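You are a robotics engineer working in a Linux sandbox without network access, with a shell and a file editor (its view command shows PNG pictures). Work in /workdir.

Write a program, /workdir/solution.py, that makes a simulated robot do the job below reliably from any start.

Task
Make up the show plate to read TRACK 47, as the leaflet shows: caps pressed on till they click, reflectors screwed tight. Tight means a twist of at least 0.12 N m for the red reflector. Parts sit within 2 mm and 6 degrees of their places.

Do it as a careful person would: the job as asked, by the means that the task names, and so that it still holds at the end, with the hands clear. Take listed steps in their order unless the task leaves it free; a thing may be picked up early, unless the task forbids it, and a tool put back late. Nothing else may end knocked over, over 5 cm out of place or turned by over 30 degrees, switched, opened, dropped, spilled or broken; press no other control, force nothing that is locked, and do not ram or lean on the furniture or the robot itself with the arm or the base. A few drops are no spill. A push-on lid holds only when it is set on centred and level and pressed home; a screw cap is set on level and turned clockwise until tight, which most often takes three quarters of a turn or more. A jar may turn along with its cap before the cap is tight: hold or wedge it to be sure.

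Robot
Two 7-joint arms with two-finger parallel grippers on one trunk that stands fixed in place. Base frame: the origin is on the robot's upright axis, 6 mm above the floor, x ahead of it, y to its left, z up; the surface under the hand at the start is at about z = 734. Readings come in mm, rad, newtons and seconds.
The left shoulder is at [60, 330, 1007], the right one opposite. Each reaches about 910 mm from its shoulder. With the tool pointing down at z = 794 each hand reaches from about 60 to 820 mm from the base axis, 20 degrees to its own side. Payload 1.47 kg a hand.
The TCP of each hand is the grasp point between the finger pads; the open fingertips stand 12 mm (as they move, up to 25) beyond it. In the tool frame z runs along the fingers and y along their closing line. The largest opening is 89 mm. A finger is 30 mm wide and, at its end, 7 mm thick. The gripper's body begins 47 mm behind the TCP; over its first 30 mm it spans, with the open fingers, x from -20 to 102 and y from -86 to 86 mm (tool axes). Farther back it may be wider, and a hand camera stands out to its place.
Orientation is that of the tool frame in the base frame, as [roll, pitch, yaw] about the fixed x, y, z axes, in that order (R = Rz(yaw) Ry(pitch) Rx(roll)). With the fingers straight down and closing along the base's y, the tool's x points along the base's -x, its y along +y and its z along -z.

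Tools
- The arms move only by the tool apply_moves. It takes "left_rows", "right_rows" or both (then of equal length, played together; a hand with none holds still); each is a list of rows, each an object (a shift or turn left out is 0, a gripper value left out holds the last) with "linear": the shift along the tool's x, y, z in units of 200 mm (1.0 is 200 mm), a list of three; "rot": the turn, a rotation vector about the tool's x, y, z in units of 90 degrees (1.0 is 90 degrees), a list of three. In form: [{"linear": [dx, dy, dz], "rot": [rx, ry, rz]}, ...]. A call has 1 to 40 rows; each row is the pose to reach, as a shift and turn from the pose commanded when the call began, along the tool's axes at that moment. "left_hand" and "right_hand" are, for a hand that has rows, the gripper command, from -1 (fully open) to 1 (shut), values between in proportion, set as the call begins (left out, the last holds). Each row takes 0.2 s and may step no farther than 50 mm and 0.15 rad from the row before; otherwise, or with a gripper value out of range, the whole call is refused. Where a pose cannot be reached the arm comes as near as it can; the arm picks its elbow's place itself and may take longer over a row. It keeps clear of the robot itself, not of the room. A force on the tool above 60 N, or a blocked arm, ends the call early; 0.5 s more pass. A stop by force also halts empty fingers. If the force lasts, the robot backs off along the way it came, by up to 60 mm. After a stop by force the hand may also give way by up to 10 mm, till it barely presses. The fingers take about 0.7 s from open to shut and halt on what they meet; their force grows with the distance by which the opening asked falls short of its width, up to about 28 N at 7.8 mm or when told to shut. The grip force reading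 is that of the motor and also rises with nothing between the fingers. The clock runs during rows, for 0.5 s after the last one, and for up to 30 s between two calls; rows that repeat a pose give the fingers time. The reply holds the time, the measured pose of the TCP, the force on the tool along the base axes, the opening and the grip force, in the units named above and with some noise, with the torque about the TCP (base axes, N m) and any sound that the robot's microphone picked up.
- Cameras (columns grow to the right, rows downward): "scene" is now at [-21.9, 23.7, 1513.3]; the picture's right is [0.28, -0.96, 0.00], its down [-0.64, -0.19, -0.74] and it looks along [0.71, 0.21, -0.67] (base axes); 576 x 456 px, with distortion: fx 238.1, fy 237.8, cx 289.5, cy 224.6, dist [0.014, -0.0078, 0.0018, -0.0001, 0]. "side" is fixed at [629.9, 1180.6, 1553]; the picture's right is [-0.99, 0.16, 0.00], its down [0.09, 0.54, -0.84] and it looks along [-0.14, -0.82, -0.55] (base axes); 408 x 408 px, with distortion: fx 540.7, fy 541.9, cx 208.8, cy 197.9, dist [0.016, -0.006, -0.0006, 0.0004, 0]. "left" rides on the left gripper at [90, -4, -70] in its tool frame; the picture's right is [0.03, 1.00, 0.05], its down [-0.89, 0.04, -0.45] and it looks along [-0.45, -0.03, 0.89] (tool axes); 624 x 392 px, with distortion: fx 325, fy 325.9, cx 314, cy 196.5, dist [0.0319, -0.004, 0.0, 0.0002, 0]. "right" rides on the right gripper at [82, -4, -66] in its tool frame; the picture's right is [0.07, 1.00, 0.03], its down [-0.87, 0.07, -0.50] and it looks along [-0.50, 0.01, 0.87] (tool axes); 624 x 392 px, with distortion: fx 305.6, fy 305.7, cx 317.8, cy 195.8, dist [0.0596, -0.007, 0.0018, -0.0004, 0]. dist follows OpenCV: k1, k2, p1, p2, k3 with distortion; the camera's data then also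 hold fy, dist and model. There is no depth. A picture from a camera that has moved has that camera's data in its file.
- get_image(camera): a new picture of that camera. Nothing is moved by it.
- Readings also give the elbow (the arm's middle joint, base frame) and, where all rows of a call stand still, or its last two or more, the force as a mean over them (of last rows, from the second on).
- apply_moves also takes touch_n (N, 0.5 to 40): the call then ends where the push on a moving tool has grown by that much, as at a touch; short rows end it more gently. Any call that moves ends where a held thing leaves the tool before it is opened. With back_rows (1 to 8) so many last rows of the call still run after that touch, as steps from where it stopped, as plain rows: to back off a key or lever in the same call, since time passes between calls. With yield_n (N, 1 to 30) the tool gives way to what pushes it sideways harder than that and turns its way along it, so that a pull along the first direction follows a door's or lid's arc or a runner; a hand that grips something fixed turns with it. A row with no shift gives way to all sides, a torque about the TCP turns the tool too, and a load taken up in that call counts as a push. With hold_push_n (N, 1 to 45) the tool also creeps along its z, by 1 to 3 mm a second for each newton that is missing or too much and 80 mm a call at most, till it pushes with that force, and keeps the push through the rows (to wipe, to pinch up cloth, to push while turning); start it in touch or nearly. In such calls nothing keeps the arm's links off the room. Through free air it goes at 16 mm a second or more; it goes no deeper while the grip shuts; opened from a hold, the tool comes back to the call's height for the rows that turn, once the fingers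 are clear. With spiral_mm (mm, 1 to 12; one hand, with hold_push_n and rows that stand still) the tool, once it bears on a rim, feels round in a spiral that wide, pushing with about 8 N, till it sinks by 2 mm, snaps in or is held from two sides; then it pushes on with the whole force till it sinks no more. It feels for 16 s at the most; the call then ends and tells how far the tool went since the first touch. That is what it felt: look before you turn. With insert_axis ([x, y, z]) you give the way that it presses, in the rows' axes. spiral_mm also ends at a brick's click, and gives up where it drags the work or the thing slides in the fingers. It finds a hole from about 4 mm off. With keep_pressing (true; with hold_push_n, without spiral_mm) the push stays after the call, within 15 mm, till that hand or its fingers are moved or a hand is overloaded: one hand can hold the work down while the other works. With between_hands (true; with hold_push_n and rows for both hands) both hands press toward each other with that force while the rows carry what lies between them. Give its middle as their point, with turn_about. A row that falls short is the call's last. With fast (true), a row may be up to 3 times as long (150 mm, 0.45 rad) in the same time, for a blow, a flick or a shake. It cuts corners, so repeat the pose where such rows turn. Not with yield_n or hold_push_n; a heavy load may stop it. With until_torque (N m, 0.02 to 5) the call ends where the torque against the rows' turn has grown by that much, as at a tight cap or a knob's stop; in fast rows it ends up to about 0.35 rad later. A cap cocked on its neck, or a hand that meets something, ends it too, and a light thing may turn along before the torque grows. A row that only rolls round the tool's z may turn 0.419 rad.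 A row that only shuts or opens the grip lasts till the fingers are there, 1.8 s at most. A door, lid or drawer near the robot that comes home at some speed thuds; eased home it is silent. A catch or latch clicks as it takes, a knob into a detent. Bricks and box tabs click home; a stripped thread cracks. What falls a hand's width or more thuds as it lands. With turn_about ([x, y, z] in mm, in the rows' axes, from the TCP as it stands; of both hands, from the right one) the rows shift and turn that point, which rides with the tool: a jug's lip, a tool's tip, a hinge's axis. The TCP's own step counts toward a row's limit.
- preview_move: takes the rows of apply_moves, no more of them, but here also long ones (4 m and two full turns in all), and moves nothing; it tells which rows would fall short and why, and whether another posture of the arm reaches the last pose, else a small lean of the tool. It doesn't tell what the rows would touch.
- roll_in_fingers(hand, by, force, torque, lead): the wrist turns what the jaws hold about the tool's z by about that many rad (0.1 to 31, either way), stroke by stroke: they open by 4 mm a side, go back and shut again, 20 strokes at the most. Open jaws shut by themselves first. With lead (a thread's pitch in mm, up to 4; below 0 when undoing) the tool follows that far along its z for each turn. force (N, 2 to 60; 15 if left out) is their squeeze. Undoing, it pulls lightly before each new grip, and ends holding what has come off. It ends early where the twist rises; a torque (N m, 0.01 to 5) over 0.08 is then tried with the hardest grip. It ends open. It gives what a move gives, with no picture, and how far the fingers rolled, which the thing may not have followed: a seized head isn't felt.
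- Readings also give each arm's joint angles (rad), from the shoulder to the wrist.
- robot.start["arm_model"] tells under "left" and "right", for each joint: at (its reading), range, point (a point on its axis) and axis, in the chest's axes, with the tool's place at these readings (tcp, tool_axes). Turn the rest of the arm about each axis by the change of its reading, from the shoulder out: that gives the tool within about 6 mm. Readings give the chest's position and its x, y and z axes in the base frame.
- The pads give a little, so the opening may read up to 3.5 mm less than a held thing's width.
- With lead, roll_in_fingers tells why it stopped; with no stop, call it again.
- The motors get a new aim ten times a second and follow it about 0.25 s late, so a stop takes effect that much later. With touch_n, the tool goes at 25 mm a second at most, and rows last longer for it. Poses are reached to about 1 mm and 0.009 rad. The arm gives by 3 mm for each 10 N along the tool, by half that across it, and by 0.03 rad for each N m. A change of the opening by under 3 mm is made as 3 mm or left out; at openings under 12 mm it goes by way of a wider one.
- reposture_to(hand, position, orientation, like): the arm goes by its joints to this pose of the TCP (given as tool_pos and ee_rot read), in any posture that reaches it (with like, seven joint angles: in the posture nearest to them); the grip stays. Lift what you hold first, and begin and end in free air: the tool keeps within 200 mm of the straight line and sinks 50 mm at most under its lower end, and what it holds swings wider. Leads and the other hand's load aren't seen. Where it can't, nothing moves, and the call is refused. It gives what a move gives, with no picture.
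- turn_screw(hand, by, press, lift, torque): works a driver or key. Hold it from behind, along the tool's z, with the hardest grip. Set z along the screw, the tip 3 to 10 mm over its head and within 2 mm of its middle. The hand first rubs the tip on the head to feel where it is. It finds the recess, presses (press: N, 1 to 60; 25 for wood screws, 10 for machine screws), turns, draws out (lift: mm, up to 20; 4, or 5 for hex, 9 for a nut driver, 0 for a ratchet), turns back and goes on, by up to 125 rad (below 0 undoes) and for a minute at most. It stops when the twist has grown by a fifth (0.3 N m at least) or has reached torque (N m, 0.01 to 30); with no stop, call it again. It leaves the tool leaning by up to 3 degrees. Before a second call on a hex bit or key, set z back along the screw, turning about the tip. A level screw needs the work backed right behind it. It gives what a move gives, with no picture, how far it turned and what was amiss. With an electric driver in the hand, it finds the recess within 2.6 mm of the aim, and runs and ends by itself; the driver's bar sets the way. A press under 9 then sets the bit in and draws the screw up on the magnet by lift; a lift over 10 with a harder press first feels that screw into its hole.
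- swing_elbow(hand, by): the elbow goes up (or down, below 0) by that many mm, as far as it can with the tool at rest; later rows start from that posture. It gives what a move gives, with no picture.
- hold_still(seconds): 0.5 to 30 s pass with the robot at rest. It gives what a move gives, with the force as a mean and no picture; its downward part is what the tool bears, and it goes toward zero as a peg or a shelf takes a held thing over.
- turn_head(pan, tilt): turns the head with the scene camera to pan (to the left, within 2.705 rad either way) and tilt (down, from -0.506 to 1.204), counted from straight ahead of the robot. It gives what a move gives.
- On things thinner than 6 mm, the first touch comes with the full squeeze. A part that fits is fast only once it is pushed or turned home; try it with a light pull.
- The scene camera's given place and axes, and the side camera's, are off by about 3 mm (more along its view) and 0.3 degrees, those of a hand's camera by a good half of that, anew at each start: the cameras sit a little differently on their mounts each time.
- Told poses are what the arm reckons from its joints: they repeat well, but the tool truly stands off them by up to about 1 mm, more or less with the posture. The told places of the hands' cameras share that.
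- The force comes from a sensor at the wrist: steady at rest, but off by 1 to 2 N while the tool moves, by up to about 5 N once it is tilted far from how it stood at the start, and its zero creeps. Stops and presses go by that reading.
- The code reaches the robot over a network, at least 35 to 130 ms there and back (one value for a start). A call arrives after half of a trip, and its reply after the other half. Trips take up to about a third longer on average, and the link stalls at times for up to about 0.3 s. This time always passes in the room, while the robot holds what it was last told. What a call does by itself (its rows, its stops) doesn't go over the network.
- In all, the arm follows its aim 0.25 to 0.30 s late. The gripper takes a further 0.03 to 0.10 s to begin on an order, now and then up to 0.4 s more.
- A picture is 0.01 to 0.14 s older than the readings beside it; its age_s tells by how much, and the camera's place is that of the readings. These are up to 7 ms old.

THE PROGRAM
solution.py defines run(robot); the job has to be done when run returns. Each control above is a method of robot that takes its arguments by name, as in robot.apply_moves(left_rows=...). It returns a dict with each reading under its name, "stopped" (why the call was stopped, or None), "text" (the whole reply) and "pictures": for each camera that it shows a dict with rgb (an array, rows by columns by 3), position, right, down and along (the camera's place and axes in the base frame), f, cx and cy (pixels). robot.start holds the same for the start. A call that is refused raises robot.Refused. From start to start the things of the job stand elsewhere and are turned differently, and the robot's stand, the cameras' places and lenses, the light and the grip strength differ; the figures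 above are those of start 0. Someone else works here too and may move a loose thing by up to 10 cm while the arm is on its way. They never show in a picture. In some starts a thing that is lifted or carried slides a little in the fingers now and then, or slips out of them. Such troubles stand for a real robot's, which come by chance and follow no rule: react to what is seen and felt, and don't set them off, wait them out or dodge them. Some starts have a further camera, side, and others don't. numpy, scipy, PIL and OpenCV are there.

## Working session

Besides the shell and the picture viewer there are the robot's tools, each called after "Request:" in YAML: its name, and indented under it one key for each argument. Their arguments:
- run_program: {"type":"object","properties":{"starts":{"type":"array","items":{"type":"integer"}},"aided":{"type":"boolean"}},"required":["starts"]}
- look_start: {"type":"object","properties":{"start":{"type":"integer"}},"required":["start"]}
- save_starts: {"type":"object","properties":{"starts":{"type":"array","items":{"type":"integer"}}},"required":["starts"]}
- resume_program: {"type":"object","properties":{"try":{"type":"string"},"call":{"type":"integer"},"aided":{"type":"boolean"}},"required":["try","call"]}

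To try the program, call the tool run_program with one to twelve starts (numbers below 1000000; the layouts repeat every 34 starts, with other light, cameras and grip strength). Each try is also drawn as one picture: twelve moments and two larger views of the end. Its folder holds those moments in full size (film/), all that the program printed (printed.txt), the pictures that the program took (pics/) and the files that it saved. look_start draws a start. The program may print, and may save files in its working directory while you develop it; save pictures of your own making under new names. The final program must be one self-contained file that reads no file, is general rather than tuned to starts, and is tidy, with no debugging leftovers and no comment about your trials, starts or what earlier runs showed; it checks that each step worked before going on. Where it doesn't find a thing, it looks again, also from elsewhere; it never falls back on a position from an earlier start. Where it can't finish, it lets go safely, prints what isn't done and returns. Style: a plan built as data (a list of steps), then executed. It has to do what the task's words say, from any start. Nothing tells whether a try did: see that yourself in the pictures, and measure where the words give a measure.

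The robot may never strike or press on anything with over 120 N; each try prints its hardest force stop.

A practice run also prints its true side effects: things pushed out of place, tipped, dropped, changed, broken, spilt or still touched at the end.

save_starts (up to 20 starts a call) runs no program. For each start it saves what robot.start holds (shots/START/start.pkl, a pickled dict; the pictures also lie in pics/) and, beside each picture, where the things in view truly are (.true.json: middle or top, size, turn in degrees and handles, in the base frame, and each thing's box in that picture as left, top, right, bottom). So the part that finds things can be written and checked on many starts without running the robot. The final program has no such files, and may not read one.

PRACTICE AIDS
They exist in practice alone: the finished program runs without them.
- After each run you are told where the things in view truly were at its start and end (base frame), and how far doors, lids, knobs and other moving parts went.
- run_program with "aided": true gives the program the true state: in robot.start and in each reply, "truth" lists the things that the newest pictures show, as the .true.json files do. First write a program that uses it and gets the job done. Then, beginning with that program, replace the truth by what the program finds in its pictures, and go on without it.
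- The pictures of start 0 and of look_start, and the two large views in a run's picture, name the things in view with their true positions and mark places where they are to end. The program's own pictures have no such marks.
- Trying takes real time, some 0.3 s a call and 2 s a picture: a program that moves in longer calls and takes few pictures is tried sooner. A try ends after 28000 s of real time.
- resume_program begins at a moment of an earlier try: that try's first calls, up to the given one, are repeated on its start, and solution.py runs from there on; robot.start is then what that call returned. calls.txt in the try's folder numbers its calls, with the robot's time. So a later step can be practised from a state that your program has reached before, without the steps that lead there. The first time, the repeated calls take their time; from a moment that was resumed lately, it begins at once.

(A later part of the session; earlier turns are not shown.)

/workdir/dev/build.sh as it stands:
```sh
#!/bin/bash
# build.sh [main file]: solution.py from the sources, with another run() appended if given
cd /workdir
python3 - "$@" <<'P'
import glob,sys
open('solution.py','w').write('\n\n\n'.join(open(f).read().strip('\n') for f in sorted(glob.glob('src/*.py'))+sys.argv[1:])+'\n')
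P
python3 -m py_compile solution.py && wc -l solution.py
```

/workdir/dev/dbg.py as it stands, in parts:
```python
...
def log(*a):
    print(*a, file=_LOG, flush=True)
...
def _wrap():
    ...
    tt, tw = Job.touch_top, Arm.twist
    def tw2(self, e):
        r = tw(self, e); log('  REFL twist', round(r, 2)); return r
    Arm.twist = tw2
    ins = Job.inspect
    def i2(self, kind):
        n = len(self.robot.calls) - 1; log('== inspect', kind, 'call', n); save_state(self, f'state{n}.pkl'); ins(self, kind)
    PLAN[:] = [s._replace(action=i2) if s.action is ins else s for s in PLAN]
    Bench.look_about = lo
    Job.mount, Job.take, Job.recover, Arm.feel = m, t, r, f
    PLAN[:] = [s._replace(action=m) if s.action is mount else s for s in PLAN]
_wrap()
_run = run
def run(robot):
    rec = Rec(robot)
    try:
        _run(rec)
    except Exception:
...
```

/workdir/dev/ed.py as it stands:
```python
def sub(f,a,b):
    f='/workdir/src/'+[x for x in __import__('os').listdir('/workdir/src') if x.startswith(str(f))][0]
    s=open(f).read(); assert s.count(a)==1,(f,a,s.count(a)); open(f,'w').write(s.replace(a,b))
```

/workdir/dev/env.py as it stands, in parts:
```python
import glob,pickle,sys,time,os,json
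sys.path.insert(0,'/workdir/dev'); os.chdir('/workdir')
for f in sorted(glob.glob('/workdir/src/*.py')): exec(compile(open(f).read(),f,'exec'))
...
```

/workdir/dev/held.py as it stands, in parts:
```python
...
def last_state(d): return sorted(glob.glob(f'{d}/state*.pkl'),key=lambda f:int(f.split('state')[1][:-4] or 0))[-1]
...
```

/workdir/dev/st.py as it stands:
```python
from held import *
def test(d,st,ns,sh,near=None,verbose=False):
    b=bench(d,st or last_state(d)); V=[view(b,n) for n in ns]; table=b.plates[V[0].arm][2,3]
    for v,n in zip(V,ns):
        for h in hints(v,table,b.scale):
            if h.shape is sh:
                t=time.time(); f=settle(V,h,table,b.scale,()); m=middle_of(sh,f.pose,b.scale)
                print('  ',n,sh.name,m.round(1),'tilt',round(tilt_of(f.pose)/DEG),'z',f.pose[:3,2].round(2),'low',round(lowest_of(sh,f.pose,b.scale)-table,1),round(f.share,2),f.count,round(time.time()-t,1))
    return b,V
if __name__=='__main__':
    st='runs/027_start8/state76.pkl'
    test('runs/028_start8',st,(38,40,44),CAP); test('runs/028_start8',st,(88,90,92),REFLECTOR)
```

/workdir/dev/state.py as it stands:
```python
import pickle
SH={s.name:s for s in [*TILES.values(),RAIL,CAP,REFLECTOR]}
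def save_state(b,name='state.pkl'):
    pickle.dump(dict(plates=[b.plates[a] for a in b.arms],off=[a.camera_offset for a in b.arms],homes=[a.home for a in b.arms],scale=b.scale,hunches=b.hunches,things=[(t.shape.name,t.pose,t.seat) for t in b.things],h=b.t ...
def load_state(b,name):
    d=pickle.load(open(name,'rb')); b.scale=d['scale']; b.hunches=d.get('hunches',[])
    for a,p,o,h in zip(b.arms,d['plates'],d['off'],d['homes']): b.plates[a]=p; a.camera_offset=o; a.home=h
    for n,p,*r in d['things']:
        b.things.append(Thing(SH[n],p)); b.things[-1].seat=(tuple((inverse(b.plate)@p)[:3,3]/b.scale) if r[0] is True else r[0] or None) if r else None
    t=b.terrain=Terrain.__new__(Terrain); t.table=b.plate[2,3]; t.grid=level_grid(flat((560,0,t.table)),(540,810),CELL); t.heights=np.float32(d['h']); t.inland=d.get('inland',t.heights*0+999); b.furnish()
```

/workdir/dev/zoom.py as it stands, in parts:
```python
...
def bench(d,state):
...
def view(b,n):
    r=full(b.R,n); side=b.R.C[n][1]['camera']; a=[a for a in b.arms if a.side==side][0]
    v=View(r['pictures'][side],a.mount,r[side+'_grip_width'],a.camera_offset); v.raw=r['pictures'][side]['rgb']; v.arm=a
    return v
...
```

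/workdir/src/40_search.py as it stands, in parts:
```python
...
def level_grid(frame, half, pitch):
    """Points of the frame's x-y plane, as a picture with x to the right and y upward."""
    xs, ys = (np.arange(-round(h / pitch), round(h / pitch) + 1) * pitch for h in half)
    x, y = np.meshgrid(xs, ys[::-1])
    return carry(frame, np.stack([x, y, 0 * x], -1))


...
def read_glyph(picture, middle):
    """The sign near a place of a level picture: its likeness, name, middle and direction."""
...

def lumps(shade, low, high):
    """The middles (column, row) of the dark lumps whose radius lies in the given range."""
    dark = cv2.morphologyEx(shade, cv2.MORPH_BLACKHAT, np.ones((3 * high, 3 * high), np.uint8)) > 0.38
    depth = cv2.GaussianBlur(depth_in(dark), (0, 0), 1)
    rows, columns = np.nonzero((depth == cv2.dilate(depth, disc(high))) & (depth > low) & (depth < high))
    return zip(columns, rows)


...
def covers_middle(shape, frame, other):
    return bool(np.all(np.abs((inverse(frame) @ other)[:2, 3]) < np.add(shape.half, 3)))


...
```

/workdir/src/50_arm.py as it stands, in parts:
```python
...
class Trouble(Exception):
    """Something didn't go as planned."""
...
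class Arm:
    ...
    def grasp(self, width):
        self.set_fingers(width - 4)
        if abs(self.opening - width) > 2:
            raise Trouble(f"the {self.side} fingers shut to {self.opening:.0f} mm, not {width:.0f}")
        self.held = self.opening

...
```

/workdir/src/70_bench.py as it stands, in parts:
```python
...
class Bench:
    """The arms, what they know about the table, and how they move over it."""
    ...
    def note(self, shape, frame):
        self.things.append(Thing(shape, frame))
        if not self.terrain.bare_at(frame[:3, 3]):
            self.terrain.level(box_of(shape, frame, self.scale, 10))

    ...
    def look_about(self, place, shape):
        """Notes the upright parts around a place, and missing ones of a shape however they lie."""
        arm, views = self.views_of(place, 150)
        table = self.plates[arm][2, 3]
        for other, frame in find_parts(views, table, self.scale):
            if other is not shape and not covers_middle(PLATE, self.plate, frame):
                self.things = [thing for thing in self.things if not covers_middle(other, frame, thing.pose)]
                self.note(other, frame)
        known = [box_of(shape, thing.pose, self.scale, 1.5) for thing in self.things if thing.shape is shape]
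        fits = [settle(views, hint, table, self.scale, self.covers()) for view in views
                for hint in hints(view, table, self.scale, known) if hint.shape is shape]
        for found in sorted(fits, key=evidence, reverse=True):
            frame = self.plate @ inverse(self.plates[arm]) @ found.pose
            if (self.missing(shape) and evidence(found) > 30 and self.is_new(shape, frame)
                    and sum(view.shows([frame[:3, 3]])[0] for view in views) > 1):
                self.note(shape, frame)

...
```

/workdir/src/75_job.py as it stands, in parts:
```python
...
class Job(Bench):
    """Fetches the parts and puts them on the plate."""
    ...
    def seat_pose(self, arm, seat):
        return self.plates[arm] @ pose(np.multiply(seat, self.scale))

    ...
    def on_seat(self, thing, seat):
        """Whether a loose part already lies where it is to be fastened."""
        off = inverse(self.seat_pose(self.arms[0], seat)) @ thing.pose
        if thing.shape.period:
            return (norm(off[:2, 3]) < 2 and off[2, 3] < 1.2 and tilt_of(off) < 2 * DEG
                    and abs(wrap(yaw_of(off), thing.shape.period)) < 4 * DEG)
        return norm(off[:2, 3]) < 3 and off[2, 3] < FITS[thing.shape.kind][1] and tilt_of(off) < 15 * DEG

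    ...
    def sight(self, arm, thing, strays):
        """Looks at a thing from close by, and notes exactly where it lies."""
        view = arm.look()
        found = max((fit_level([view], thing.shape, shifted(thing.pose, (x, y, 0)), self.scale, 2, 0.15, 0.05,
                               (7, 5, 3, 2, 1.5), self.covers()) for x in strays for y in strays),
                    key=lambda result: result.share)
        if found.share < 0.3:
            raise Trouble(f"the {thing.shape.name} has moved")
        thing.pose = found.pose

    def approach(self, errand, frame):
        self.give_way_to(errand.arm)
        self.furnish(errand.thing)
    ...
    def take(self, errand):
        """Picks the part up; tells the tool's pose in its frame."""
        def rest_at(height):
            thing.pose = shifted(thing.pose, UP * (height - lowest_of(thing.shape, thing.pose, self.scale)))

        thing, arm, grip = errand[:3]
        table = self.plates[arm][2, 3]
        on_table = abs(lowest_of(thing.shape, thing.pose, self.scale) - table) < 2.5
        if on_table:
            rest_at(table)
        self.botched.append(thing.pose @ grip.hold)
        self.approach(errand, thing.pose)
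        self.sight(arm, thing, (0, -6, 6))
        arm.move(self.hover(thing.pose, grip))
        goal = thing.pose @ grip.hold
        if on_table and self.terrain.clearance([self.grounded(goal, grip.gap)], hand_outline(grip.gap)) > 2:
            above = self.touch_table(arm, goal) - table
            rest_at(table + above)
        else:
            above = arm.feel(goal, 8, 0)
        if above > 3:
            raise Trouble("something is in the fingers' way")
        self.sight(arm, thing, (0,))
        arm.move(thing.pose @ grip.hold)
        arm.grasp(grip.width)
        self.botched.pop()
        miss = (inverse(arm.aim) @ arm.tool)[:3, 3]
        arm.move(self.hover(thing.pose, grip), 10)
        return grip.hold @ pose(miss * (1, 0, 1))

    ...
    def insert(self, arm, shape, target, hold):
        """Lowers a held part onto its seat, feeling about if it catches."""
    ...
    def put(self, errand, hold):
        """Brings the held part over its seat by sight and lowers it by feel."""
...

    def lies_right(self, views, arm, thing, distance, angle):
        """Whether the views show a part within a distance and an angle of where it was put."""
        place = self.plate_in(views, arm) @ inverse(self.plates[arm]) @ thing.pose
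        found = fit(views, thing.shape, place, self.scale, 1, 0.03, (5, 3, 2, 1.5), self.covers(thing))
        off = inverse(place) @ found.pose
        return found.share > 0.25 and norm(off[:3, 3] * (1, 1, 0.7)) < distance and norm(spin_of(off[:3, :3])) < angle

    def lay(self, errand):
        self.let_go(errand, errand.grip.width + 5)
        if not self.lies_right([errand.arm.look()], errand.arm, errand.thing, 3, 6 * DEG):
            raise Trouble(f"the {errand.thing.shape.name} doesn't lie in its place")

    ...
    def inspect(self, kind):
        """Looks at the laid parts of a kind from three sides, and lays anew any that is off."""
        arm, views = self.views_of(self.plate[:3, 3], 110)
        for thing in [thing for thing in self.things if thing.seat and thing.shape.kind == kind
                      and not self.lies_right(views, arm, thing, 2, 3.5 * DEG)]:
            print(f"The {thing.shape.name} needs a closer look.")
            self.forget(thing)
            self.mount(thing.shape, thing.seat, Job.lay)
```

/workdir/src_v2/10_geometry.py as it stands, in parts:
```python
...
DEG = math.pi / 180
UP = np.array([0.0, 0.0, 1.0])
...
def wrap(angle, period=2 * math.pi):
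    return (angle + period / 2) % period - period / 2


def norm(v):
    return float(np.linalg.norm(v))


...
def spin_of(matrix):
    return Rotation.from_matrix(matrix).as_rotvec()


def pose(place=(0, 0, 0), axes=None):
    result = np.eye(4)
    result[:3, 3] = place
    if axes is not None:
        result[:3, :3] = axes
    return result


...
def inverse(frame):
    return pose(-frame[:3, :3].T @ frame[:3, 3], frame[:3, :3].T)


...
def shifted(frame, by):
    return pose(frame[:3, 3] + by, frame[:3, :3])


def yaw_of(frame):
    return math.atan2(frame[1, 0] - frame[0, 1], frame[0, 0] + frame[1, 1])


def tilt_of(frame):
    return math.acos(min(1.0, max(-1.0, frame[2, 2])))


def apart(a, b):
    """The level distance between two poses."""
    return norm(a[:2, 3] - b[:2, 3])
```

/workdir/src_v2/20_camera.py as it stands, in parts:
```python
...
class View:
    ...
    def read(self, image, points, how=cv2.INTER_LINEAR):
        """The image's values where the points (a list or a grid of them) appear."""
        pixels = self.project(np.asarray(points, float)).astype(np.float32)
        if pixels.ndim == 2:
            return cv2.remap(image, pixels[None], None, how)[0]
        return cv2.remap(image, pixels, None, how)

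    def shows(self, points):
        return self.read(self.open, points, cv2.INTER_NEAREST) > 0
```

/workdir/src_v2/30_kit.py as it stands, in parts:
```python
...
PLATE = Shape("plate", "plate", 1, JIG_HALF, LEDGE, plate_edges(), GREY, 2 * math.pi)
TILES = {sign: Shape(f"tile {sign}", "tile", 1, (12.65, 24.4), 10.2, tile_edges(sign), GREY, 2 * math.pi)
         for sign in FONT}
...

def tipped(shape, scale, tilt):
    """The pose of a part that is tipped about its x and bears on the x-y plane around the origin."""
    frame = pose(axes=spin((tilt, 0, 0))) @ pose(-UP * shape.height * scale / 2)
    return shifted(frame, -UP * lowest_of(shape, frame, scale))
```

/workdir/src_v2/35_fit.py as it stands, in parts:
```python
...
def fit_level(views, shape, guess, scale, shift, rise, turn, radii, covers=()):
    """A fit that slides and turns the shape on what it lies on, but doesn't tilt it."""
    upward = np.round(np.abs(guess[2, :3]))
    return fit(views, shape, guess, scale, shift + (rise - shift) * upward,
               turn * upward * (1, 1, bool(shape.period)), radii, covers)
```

```bash
cd /workdir && for s in 4 6 12 17; do echo "--$s"; cat runs/033_start$s/printed.txt; W=170 dev/E 033_start$s | grep -A9 '== inspect' | grep -v '^--' | cut -c1-130 | sed 's/fit.lies_right.//; s/ at .*//' ; done
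```

```text
--4
The tile T needs a closer look.
Done: the plate reads TRACK 47.
== inspect tile call 340
  tile 4 share 0.81/349 d [0.48 -0.13 0.93] [-0.2 0.2 -0.2]
  tile T share 0.82/195 d [-0.45 -1.89 -0.73] [-0.5 -0.3 -0.]
  tile K share 0.73/627 d [0.29 0.48 0.95] [-0.1 0.4 -0.]
  tile R share 0.81/432 d [-1.04 -1.53 -0.58] [-0.3 0. 0.3]
  tile A share 0.78/524 d [-0.64 -1.21 -0.32] [-0.6 -0.4 -0.4]
  tile C share 0.73/630 d [1.2 -0.03 0.58] [-0.7 0.6 0.1]
  tile 7 share 0.92/298 d [-0.19 -0.05 0.73] [-0.2 -0.2 -0.3]
== tile T (-89.85, 0, 6.1) call 349
 >look_about [636. -19. 749.]
== inspect rail call 426
  rail share 0.81/263 d [-0.27 0.12 -0.91] [-0.2 0.1 0.1]
  rail share 0.80/328 d [-0.45 0.54 -0.67] [-0. -0. -0.1]
== cap (-78.15, 31.6, 20.3) call 435
 = take cap right final [463.17 -421.04 742.36] [0. 0. 0.] grip [165. -0. 0.] [0. 0. 29.] -> [665.9 -28.65 762.02] [0.1 -0. 45.8]
 sight9 cap 0.99 [0.42 -0.56 0.] [0. 0. 0.]
 gap[touch_table] cap -0.85
 sight1 cap 0.82 [-0.04 -0.2 -0.02] [0. 0. 0.]
 gap[insert] cap 2.12
 gap[touch_top] cap 1.55
--6
Done: the plate reads TRACK 47.
== inspect tile call 316
  tile 4 share 0.92/483 d [-0.37 0.22 0.89] [-0.1 -0.8 0.1]
  tile R share 0.81/640 d [-0.07 0.63 0.42] [-0.4 0.2 0.1]
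  tile C share 0.90/630 d [-0.02 0.51 0.86] [-0.8 0.1 0.]
  tile 7 share 0.88/293 d [0.44 0.38 0.26] [0.1 -0.4 -0.]
  tile T share 0.78/267 d [0.19 0.71 0.56] [-0.7 -0.4 0.5]
  tile A share 0.93/579 d [0.27 0.47 0.39] [-0.8 0.2 -0.2]
  tile K share 0.88/633 d [-0.05 0.33 0.8] [-0.3 0.3 0.1]
== rail (0, 31.6, 9.7) call 323
 = take rail left STAGE [762.6 92.19 746.68] [0. 0. -101.6] grip [0. -0. 6.] [0. -2. 28.] -> [496.62 53.14 746.58] [0. -0.1 -89.2]
== inspect rail call 409
  rail share 0.78/275 d [-0.51 -0.42 -1.11] [-0.6 0. -0.]
  rail share 0.75/289 d [-0.03 0.62 -0.99] [-0.3 0.2 0.2]
== cap (-78.15, 31.6, 20.3) call 416
 = take cap left final [552.38 73.84 746.7] [0. 0. 0.] grip [165. -0. 0.] [0. 0. 29.] -> [683.94 104.22 767.04] [-0.1 -0. 0.8]
 sight9 cap 1.00 [-0.75 0.31 -0.] [0. 0. 0.]
 gap[touch_table] cap 0.09
 sight1 cap 0.92 [0.59 -0.4 -0.05] [0. 0. 0.]
 gap[insert] cap 1.70
 gap[touch_top] cap 1.78
--12
Once more, since the part slipped from the left hand.
Once more, since the rail has moved.
Done: the plate reads TRACK 47.
== inspect tile call 320
  tile A share 0.88/547 d [0.6 -0.33 -0.08] [-0.9 0.5 0.]
  tile C share 0.87/630 d [-0.86 0.05 0.04] [-0.7 0.5 -0.2]
  tile 4 share 0.93/355 d [-0.74 0.28 0.2] [-0.3 -0.5 -0.2]
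  tile T share 0.89/227 d [-0.71 -0.53 -0.18] [-0.6 -0.1 -0.1]
  tile R share 0.85/444 d [-0.81 0.06 -0.02] [-0.5 0.4 -0.1]
  tile 7 share 0.91/324 d [0.31 -0.3 0.73] [-0.3 -0.5 0.1]
  tile K share 0.86/633 d [-0.49 0. -0.32] [-0.3 -0.1 0.]
== rail (0, 31.6, 9.7) call 329
 = take rail right final [511.97 -20.7 746.48] [0. 0. -80.8] grip [0. -0. 0.] [0. 0. 30.] -> [639.15 -53.1 756.51] [-0. 0. -84.9]
== inspect rail call 435
  rail share 0.76/303 d [0.44 0.1 -1.42] [-1.1 0. 0.1]
  rail share 0.76/307 d [-0.74 0.7 -1.16] [-0.9 -0.1 0.]
== cap (-78.15, 31.6, 20.3) call 442
 = take cap right final [630.78 -441.45 746.52] [0. 0. 0.] grip [165. -0. 0.] [0. 0. 29.] -> [632.13 25.94 767.33] [0. -0. 50.1]
 sight9 cap 0.97 [0.14 0.03 0.] [0. 0. 0.]
 gap[touch_table] cap 0.29
 sight1 cap 0.72 [0.6 -0.03 -0.03] [0. 0. 0.]
 gap[insert] cap 1.69
 gap[touch_top] cap 1.70
--17
The rail needs a closer look.
Once more, since something is in the fingers' way.
Done: the plate reads TRACK 47.
== inspect tile call 279
  tile C share 0.98/630 d [-0.15 0.36 0.51] [-0.6 0.3 0.]
  tile A share 0.97/579 d [0.09 0.53 0.48] [-0.4 0.5 -0.]
  tile 4 share 0.98/401 d [0.44 0.15 0.51] [-0.2 -0.6 -0.]
  tile 7 share 0.99/297 d [0.41 -0.04 0.45] [-0.4 -0.6 -0.1]
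  tile R share 0.95/572 d [0.03 -0.02 0.64] [-0.5 0.3 0.1]
  tile T share 0.92/266 d [-0.17 0.59 0.41] [-0.8 -0.2 0.3]
  tile K share 0.91/633 d [0.24 -0.19 0.34] [-0.2 0.4 0.1]
== rail (0, 31.6, 9.7) call 288
 = take rail left STAGE [767.19 30.35 733.53] [0. 0. -81.2] grip [0. 8. 0.] [-87. 0. 28.] -> [538.12 -60.6 733.6] [-0. 0.1 -83.4]
== inspect rail call 376
  rail share 0.73/344 d [0.98 -0.42 -0.89] [-3.8 -0.2 0.1]
  rail share 0.74/305 d [-0.03 0.8 -0.87] [1. 0.1 -0.1]
== rail (0, 31.6, 9.7) call 385
 >look_about [657. -47. 743.]
 settle rail [657.29 -47.89 741.82] [-4.5 -0.2 -83.3] low 7.2 share 0.86/385
 = found [('rail', '[657.16 -47.38 741.71] [-4.5 -0.1 -83.3]')]
 = take rail right STAGE [657.16 -47.38 741.71] [-4.5 -0.1 -83.3] grip [-0. -24. 6.] [43. -2. 31.] -> [538.24 -61.18 733.76] [-0.1
 sight9 rail 0.79 [2.98 -0.32 -0.07] [-0. 0. -0.]
 gap[take] rail 3.73
```

```bash
cd /workdir && cat dev/T; dev/T 033_start17 rail | tail -22;  W=170 dev/E 033_start17 | sed -n '/== rail (0, 31.6, 9.7) call 288/,/== cap/p' | cut -c1-150
```

```text
#!/usr/bin/env python3
# T run kind: the distinct true states of things of a kind, with the call at which first seen
import sys,pickle
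C=pickle.load(open(f'/workdir/runs/{sys.argv[1]}/calls.pkl','rb')); seen=set()
for n,c in enumerate(C):
    if c[0]=='get_image':
        for t in c[2].get('truth') or []:
            if sys.argv[2] in t['name'] and 'centre' in t:
                k=(tuple(int(x) for x in t['centre']),t['tilt'])
                if k not in seen: seen.add(k); print(f'#{n}',*k,end='; ')
print()
#4 (825, -266, 738) 0; #4 (768, 31, 738) 0; #312 (538, -62, 738) 0; #323 (658, -47, 781) 0; #325 (657, -47, 773) 0; #332 (657, -48, 748) 0; #367 (598, -54, 780) 0; #369 (598, -55, 773) 0; #376 (599, -55, 748) 0; #376 (658, -48, 748) 0; #428 (598, -55, 748) 0; #428 (540, -69, 738) 0; #441 (658, -48, 773) 0; #553 (599, -54, 748) 0; #645 (598, -54, 748) 0; 
== rail (0, 31.6, 9.7) call 288
 = take rail left STAGE [767.19 30.35 733.53] [0. 0. -81.2] grip [0. 8. 0.] [-87. 0. 28.] -> [538.12 -60.6 733.6] [-0. 0.1 -83.4]
 sight9 rail 0.89 [-1.35 0.11 -0.03] [0. 0. 0.] at [767.1 31.7 733.5]
 gap[touch_table] rail -0.18
 sight1 rail 0.63 [-0.05 0.65 -0.03] [0. 0. 0.4] at [767.7 31.8 733.3]
 gap[set_down] rail 0.26
 = take rail left final [538.12 -60.6 733.6] [-0. 0.1 -83.4] grip [180. -0. 0.] [0. 0. 29.] -> [657.34 -46.78 742.74] [-0. 0.1 -83.4]
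 sight9 rail 0.91 [1.24 -0.19 -0.19] [0. 0. -0.3] at [538.1 -61.9 733.5]
 gap[touch_table] rail -0.04
 sight1 rail 0.57 [-0.19 0.13 -0.07] [0. 0. 0.2] at [538.2 -61.7 733.6]
 gap[insert] rail -0.29
 fit[lies_right] rail share 0.82/156 d [-0.16 0.05 -1.16] [0.1 -0.1 -0.1] at [657.1 -46.5 741.6] s0.9480 
== rail (0, -31.6, 9.7) call 332
 = take rail right STAGE [824.32 -265.92 733.55] [0. 0. -76.9] grip [0. -0. 11.] [-83. -4. 29.] -> [538.24 -61.18 733.76] [-0.1 0. -83.4]
 sight9 rail 0.55 [0.28 0.25 -0.02] [0. 0. -0.1] at [824.6 -266.1 733.7]
 gap[touch_table] rail -0.41
 sight1 rail 0.67 [0.51 0.33 -0.05] [0. 0. 0.4] at [825.1 -266.6 733.1]
 gap[set_down] rail -0.69
 = take rail right final [538.24 -61.18 733.76] [-0.1 0. -83.4] grip [0. -0. 0.] [0. 0. 29.] -> [597.95 -54.25 742.9] [-0.1 0. -83.4]
 sight9 rail 0.94 [0.87 -0.56 -0.13] [-0. 0. 0.] at [537.8 -62.1 733.6]
 gap[touch_table] rail 0.04
 sight1 rail 0.49 [0.12 0.1 -0.07] [0. 0. -0.2] at [537.9 -62.2 733.6]
 gap[insert] rail -0.47
 fit[lies_right] rail share 0.82/150 d [-0.28 0.88 -0.93] [-0.8 -0.5 -0.1] at [598.2 -54.6 741.8] s0.9480 
== inspect rail call 376
 fit[lies_right] rail share 0.73/344 d [0.98 -0.42 -0.89] [-3.8 -0.2 0.1] at [657.4 -48. 741.7] s0.9480 
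 fit[lies_right] rail share 0.74/305 d [-0.03 0.8 -0.87] [1. 0.1 -0.1] at [598.7 -54.8 741.8] s0.9480 
== rail (0, 31.6, 9.7) call 385
 >look_about [657. -47. 743.]
 settle rail [657.29 -47.89 741.82] [-4.5 -0.2 -83.3] low 7.2 share 0.86/385
 = found [('rail', '[657.16 -47.38 741.71] [-4.5 -0.1 -83.3]')]
 = take rail right STAGE [657.16 -47.38 741.71] [-4.5 -0.1 -83.3] grip [-0. -24. 6.] [43. -2. 31.] -> [538.24 -61.18 733.76] [-0.1 0. -83.4]
 sight9 rail 0.79 [2.98 -0.32 -0.07] [-0. 0. -0.] at [657.2 -50.4 741.7]
 gap[take] rail 3.73
!! TROUBLE something is in the fingers' way
 >look_about [657. -50. 742.]
 settle rail [657.39 -47.98 741.63] [-4.3 -0.1 -83.3] low 7.2 share 0.84/389
 = found [('rail', '[657.26 -47.4 741.49] [-4.2 -0. -83.3]')]
 = take rail right STAGE [657.26 -47.4 741.49] [-4.2 -0. -83.3] grip [180. 24. -6.] [43. -2. 31.] -> [538.24 -61.18 733.76] [-0.1 0. -83.4]
 sight9 rail 0.68 [-7.7 -0.48 0.05] [-0. 0. 0.] at [655.9 -39.8 741.6]
 gap[take] rail 2.78
 sight1 rail 0.76 [-0.53 0.16 -0.01] [0. 0. -0.1] at [656. -39.3 741.6]
 gap[set_down] rail 1.71
 = take rail right final [538.24 -61.18 733.76] [-0.1 0. -83.4] grip [0. -0. 0.] [0. 0. 29.] -> [657.46 -47.33 742.84] [-0.1 0. -83.4]
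 sight9 rail 0.92 [7.78 0.76 -0.11] [0. 0. -0.8] at [539.9 -68.8 733.6]
 gap[touch_table] rail 0.04
 sight1 rail 0.59 [0.56 0.09 -0.06] [0. 0. -0.1] at [540. -69.4 733.6]
 gap[insert] rail 0.19
 fit[lies_right] rail share 0.85/151 d [0.88 -0.23 -1.02] [0.1 0.1 0.] at [658. -48.9 741.6] s0.9480 
== cap (-78.15, 31.6, 20.3) call 448
```

```bash
cd /workdir && cat dev/ed.py
cat > /tmp/e.py <<'E'
import sys; sys.path.insert(0,'/workdir/dev')
from ed import *
sub(30,'''def tipped(shape, scale, tilt):''','''def sits_at(shape, frame, place, slack):
    """Whether a tile or rail at the frame is down in its place, with no corner up on anything."""
    off = inverse(place) @ frame
    return (max(norm(off[:2, 3]), off[2, 3] + np.abs(off[2, :2]) @ shape.half) < slack
            and abs(wrap(yaw_of(off), shape.period)) < 5 * DEG)


def tipped(shape, scale, tilt):''')
sub(40,'''def lumps(shade''','''def reads_as(view, shape, frame, scale):
    """Whether the tile at the frame bears the shape's sign, and that way round."""
    face = level_grid(frame @ pose(UP * shape.height * scale), (35 * scale, 35 * scale), scale)
    _, sign, _, turn = read_glyph(view.read(view.grey, face), (35, 35))
    return TILES.get(sign) is shape and abs(wrap(turn)) < 20 * DEG


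def lumps(shade''')
sub(70,'''            if other is not shape and not covers_middle(PLATE, self.plate, frame):
                self.things = [thing for thing in self.things if not covers_middle(other, frame, thing.pose)]
                self.note(other, frame)
''','''            if apart(frame, pose(place)) < 200 and not covers_middle(PLATE, self.plate, frame):
                self.things = [thing for thing in self.things
                               if thing.shape is other is shape or not covers_middle(other, frame, thing.pose)]
                if other is not shape:
                    self.note(other, frame)
''')
sub(75,'''        off = inverse(self.seat_pose(self.arms[0], seat)) @ thing.pose
        if thing.shape.period:
            return (norm(off[:2, 3]) < 2 and off[2, 3] < 1.2 and tilt_of(off) < 2 * DEG
                    and abs(wrap(yaw_of(off), thing.shape.period)) < 4 * DEG)
        return''','''        place = self.seat_pose(self.arms[0], seat)
        if thing.shape.period:
            return sits_at(thing.shape, thing.pose, place, 2.6)
        off = inverse(place) @ thing.pose
        return''')
sub(75,'''    def lies_right(self, views, arm, thing, distance, angle):
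        """Whether the views show a part within a distance and an angle of where it was put."""''','''    def lies_right(self, views, arm, thing, slack):
        """Whether the views show a part where it was put."""''')
sub(75,'''        off = inverse(place) @ found.pose
        return found.share > 0.25 and norm(off[:3, 3] * (1, 1, 0.7)) < distance and norm(spin_of(off[:3, :3])) < angle
''','''        return found.share > 0.25 and sits_at(thing.shape, found.pose, place, slack)
''')
sub(75,'errand.thing, 3, 6 * DEG)','errand.thing, 4)')
sub(75,'thing, 2, 3.5 * DEG)','thing, 2.6)')
E
python3 /tmp/e.py
cat > dev/t10.py <<'E'
from st import *
bad=0;tot=0
for d in sorted(glob.glob('runs/033_*')+glob.glob('runs/027_*')+glob.glob('runs/026_*')):
    try: b=bench(d,last_state(d))
    except Exception as e: print(d,e); continue
    n=None
    for l in open(d+'/log.txt'):
        m=re.match(r' = take (tile .) \w+ \w+ \[(.*?)\] \[(.*?)\] grip (.*?\])',l)
        if l.startswith(' = take'): cur=m; first=True
        m=re.match(r'   #(\d+) pic',l)
        if m: n=int(m.group(1))
        if (l.startswith('  sight') or 'fit[sight]' in l) and cur and first:
            first=False; sh=SH[cur.group(1)]; v=view(b,n)
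            F=pose(np.array(cur.group(2).split(),float),Rotation.from_euler('xyz',np.array(cur.group(3).split(),float)*DEG).as_matrix())
            f=max((fit_level([v],sh,shifted(F,(x,y,0)),b.scale,2,.15,.05,(7,5,3,2,1.5)) for x in (0,-6,6) for y in (0,-6,6)),key=lambda r:r.share)
            if f.share<0.3: continue
            face = level_grid(f.pose @ pose(UP * sh.height * b.scale), (35 * b.scale,)*2, b.scale)
            r=read_glyph(v.read(v.grey, face), (35, 35)); tot+=1
            vis=v.shows(face)[16:55,24:47].mean()
            if r[0]<0.9 or not reads_as(v,sh,f.pose,b.scale) or vis<1: print(d,n,sh.name,cur.group(4),round(f.share,2),round(r[0],2),r[1],round(r[3]/DEG),'vis',round(vis,2))
print(tot)
E
python3 dev/t10.py
```

```text
def sub(f,a,b):
    f='/workdir/src/'+[x for x in __import__('os').listdir('/workdir/src') if x.startswith(str(f))][0]
    s=open(f).read(); assert s.count(a)==1,(f,a,s.count(a)); open(f,'w').write(s.replace(a,b))
runs/026_start0 125 tile A [-90.  16.   0.] 0.99 0.82 A 0 vis 1.0
runs/026_start0 209 tile K [180.  -0.   0.] 0.82 0.89 K 0 vis 1.0
runs/026_start0 255 tile 7 [180.  -0.   0.] 0.95 0.88 7 0 vis 1.0
runs/026_start12 79 tile T [ 0. 24.  0.] 0.74 0.84 T 0 vis 1.0
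runs/026_start12 96 tile T [ 0. 24.  0.] 0.75 0.83 T 0 vis 1.0
runs/026_start12 113 tile T [ 0. 24.  0.] 0.75 0.84 T 0 vis 1.0
runs/026_start12 130 tile T [ 0. 24.  0.] 0.75 0.84 T 0 vis 1.0
runs/026_start12 147 tile T [ 0. 24.  0.] 0.77 0.84 T 0 vis 1.0
runs/026_start12 164 tile T [ 0. 24.  0.] 0.72 0.84 T 0 vis 1.0
runs/026_start12 181 tile T [ 0. 24.  0.] 0.74 0.84 T 0 vis 1.0
runs/026_start12 198 tile T [ 0. 24.  0.] 0.74 0.84 T 0 vis 1.0
runs/026_start28 234 tile C [ 0. 24.  0.] 0.76 0.9 C 0 vis 1.0
runs/026_start28 252 tile C [ 0. 24.  0.] 0.74 0.9 C 0 vis 1.0
runs/026_start28 288 tile C [ 0. 24.  0.] 0.76 0.9 C 0 vis 1.0
runs/026_start28 374 tile 4 [180.   8.   0.] 0.87 0.88 4 0 vis 1.0
runs/026_start4 179 tile C [ 0. -0.  0.] 0.82 0.88 C 0 vis 1.0
runs/026_start9 103 tile R [180.  -0.   0.] 0.75 0.9 R 0 vis 1.0
runs/026_start9 356 tile K [ 90. -32.  -0.] 0.93 0.81 K 0 vis 1.0
runs/026_start9 464 tile 7 [180.  -0.   0.] 0.8 0.87 7 0 vis 1.0
runs/027_start0 125 tile A [-90.   8.  -6.] 0.98 0.9 A 0 vis 1.0
runs/027_start0 169 tile C [90. 24. -6.] 0.9 0.84 C 0 vis 1.0
runs/027_start0 228 tile K [180.  -0.   0.] 0.9 0.87 K 0 vis 1.0
runs/027_start0 274 tile 7 [180.  -0.   0.] 0.93 0.87 7 0 vis 1.0
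runs/027_start1 79 tile T [ 0. -0.  0.] 0.93 0.89 T 0 vis 1.0
runs/027_start1 129 tile A [180.  -0.   0.] 0.96 0.9 A 0 vis 1.0
runs/027_start1 152 tile C [180.  -0.   0.] 0.93 0.89 C 0 vis 1.0
runs/027_start12 79 tile T [ 0. 24.  0.] 0.75 0.83 T 0 vis 1.0
runs/027_start27 258 tile K [0. 8. 0.] 0.87 0.88 K 0 vis 1.0
runs/027_start27 300 tile 4 [180.  16.   0.] 0.91 0.86 4 0 vis 1.0
runs/027_start27 364 tile 7 [ 0. -0.  0.] 0.76 0.89 7 0 vis 1.0
runs/027_start33 79 tile T [180.  -0.   0.] 0.8 0.84 T 0 vis 1.0
runs/027_start6 80 tile T [-90.   8.   0.] 0.91 0.78 T 0 vis 1.0
runs/027_start6 123 tile R [180.  -0.   0.] 0.84 0.89 R 0 vis 1.0
runs/027_start6 146 tile A [90. 24.  0.] 0.95 0.85 A 0 vis 1.0
runs/027_start6 165 tile A [180.  -0.   0.] 0.89 0.87 A 0 vis 1.0
runs/027_start6 211 tile K [90. 24.  0.] 0.86 0.8 K 0 vis 1.0
runs/027_start6 230 tile K [180.  -0.   0.] 0.89 0.87 K 0 vis 1.0
runs/027_start6 253 tile 4 [180.  -0.   0.] 0.81 0.89 4 0 vis 1.0
runs/027_start6 286 tile 7 [ 0. -0.  0.] 0.81 0.85 7 0 vis 1.0
runs/027_start6 307 tile 7 [ 0. -0.  0.] 0.81 0.86 7 0 vis 1.0
runs/027_start8 79 tile T [180.  -0.   0.] 0.93 0.89 T 0 vis 1.0
runs/027_start8 95 tile T [180.  -0.   0.] 0.86 0.89 T 0 vis 1.0
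runs/027_start8 202 tile C [ 0. 24.  0.] 0.74 0.88 C 0 vis 1.0
runs/027_start8 267 tile 4 [90. 16.  0.] 0.92 0.89 4 0 vis 1.0
runs/027_start8 309 tile 7 [-90.  16.  11.] 0.86 0.86 7 0 vis 1.0
runs/027_start9 104 tile R [180.  -0.   0.] 0.74 0.9 R 0 vis 1.0
runs/027_start9 236 tile K [-90.  24.   0.] 0.86 0.89 K 0 vis 1.0
runs/027_start9 348 tile 7 [180.  -0.   0.] 0.83 0.88 7 0 vis 1.0
runs/027_start9 432 tile 7 [180.  -0.   0.] 0.82 0.87 7 0 vis 1.0
runs/033_start1 79 tile T [ 0. -0.  0.] 0.95 0.89 T 0 vis 1.0
runs/033_start1 148 tile C [180.  -0.   0.] 0.91 0.89 C 0 vis 1.0
runs/033_start10 165 tile A [180.  -0.   0.] 0.76 0.85 A 0 vis 1.0
runs/033_start12 79 tile T [ 0. 24.  0.] 0.76 0.84 T 0 vis 1.0
runs/033_start12 165 tile A [ 0. -0.  0.] 0.72 0.79 A 0 vis 1.0
runs/033_start12 233 tile K [180.  -0.   0.] 0.59 0.9 K 0 vis 1.0
runs/033_start12 256 tile 4 [180.  -0.   0.] 0.74 0.83 4 0 vis 1.0
runs/033_start12 300 tile 7 [ 0. -0.  0.] 0.81 0.86 7 0 vis 1.0
runs/033_start4 79 tile T [180.  -0.   0.] 0.83 0.89 T 0 vis 1.0
runs/033_start4 169 tile C [ 0. -0.  0.] 0.8 0.89 C 0 vis 1.0
runs/033_start4 257 tile 4 [  0. -16.   0.] 0.97 0.89 4 0 vis 1.0
runs/033_start4 300 tile 7 [  0. -32.   0.] 0.97 0.84 7 0 vis 1.0
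runs/033_start6 80 tile T [ 0. 24.  0.] 0.78 0.89 T 0 vis 1.0
runs/033_start6 122 tile R [180.  -0.   0.] 0.82 0.89 R 0 vis 1.0
runs/033_start6 145 tile A [90. 24.  0.] 0.95 0.84 A 0 vis 1.0
runs/033_start6 164 tile A [180.  -0.   0.] 0.89 0.86 A 0 vis 1.0
runs/033_start6 210 tile K [90. 24.  0.] 0.87 0.8 K 0 vis 1.0
runs/033_start6 229 tile K [180.  -0.   0.] 0.82 0.88 K 0 vis 1.0
runs/033_start6 252 tile 4 [180.  -0.   0.] 0.8 0.89 4 0 vis 1.0
runs/033_start6 275 tile 7 [ 0. -0.  0.] 0.81 0.87 7 0 vis 1.0
runs/033_start6 296 tile 7 [ 0. -0.  0.] 0.81 0.81 7 0 vis 1.0
212
```

```bash
cd /workdir && cat > /tmp/e.py <<'E'
import sys; sys.path.insert(0,'/workdir/dev')
from ed import *
sub(75,'''        thing.pose = found.pose

    def approach''','''        thing.pose = found.pose
        return view

    def approach''')
sub(75,'''        self.sight(arm, thing, (0, -6, 6))
''','''        view = self.sight(arm, thing, (0, -6, 6))
        if thing.shape.kind == "tile" and not reads_as(view, thing.shape, thing.pose, self.scale):
            raise Trouble(f"this is not {thing.shape.name}")
''')
E
python3 /tmp/e.py
python3 - <<'E'
s=open('/workdir/dev/dbg.py').read()
s=s.replace("    Bench.look_about = lo\n","""    Bench.look_about = lo
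    ch = Job.choose
    def c2(self, *a):
        import time; t0 = time.process_time()
        try: return ch(self, *a)
        finally:
            if time.process_time() - t0 > 5: log(' = SLOW choose', round(time.process_time() - t0, 1))
    Job.choose = c2
""")
open('/workdir/dev/dbg.py','w').write(s)
E
dev/build.sh dev/state.py dev/dbg.py
```

```text
1781 solution.py
```

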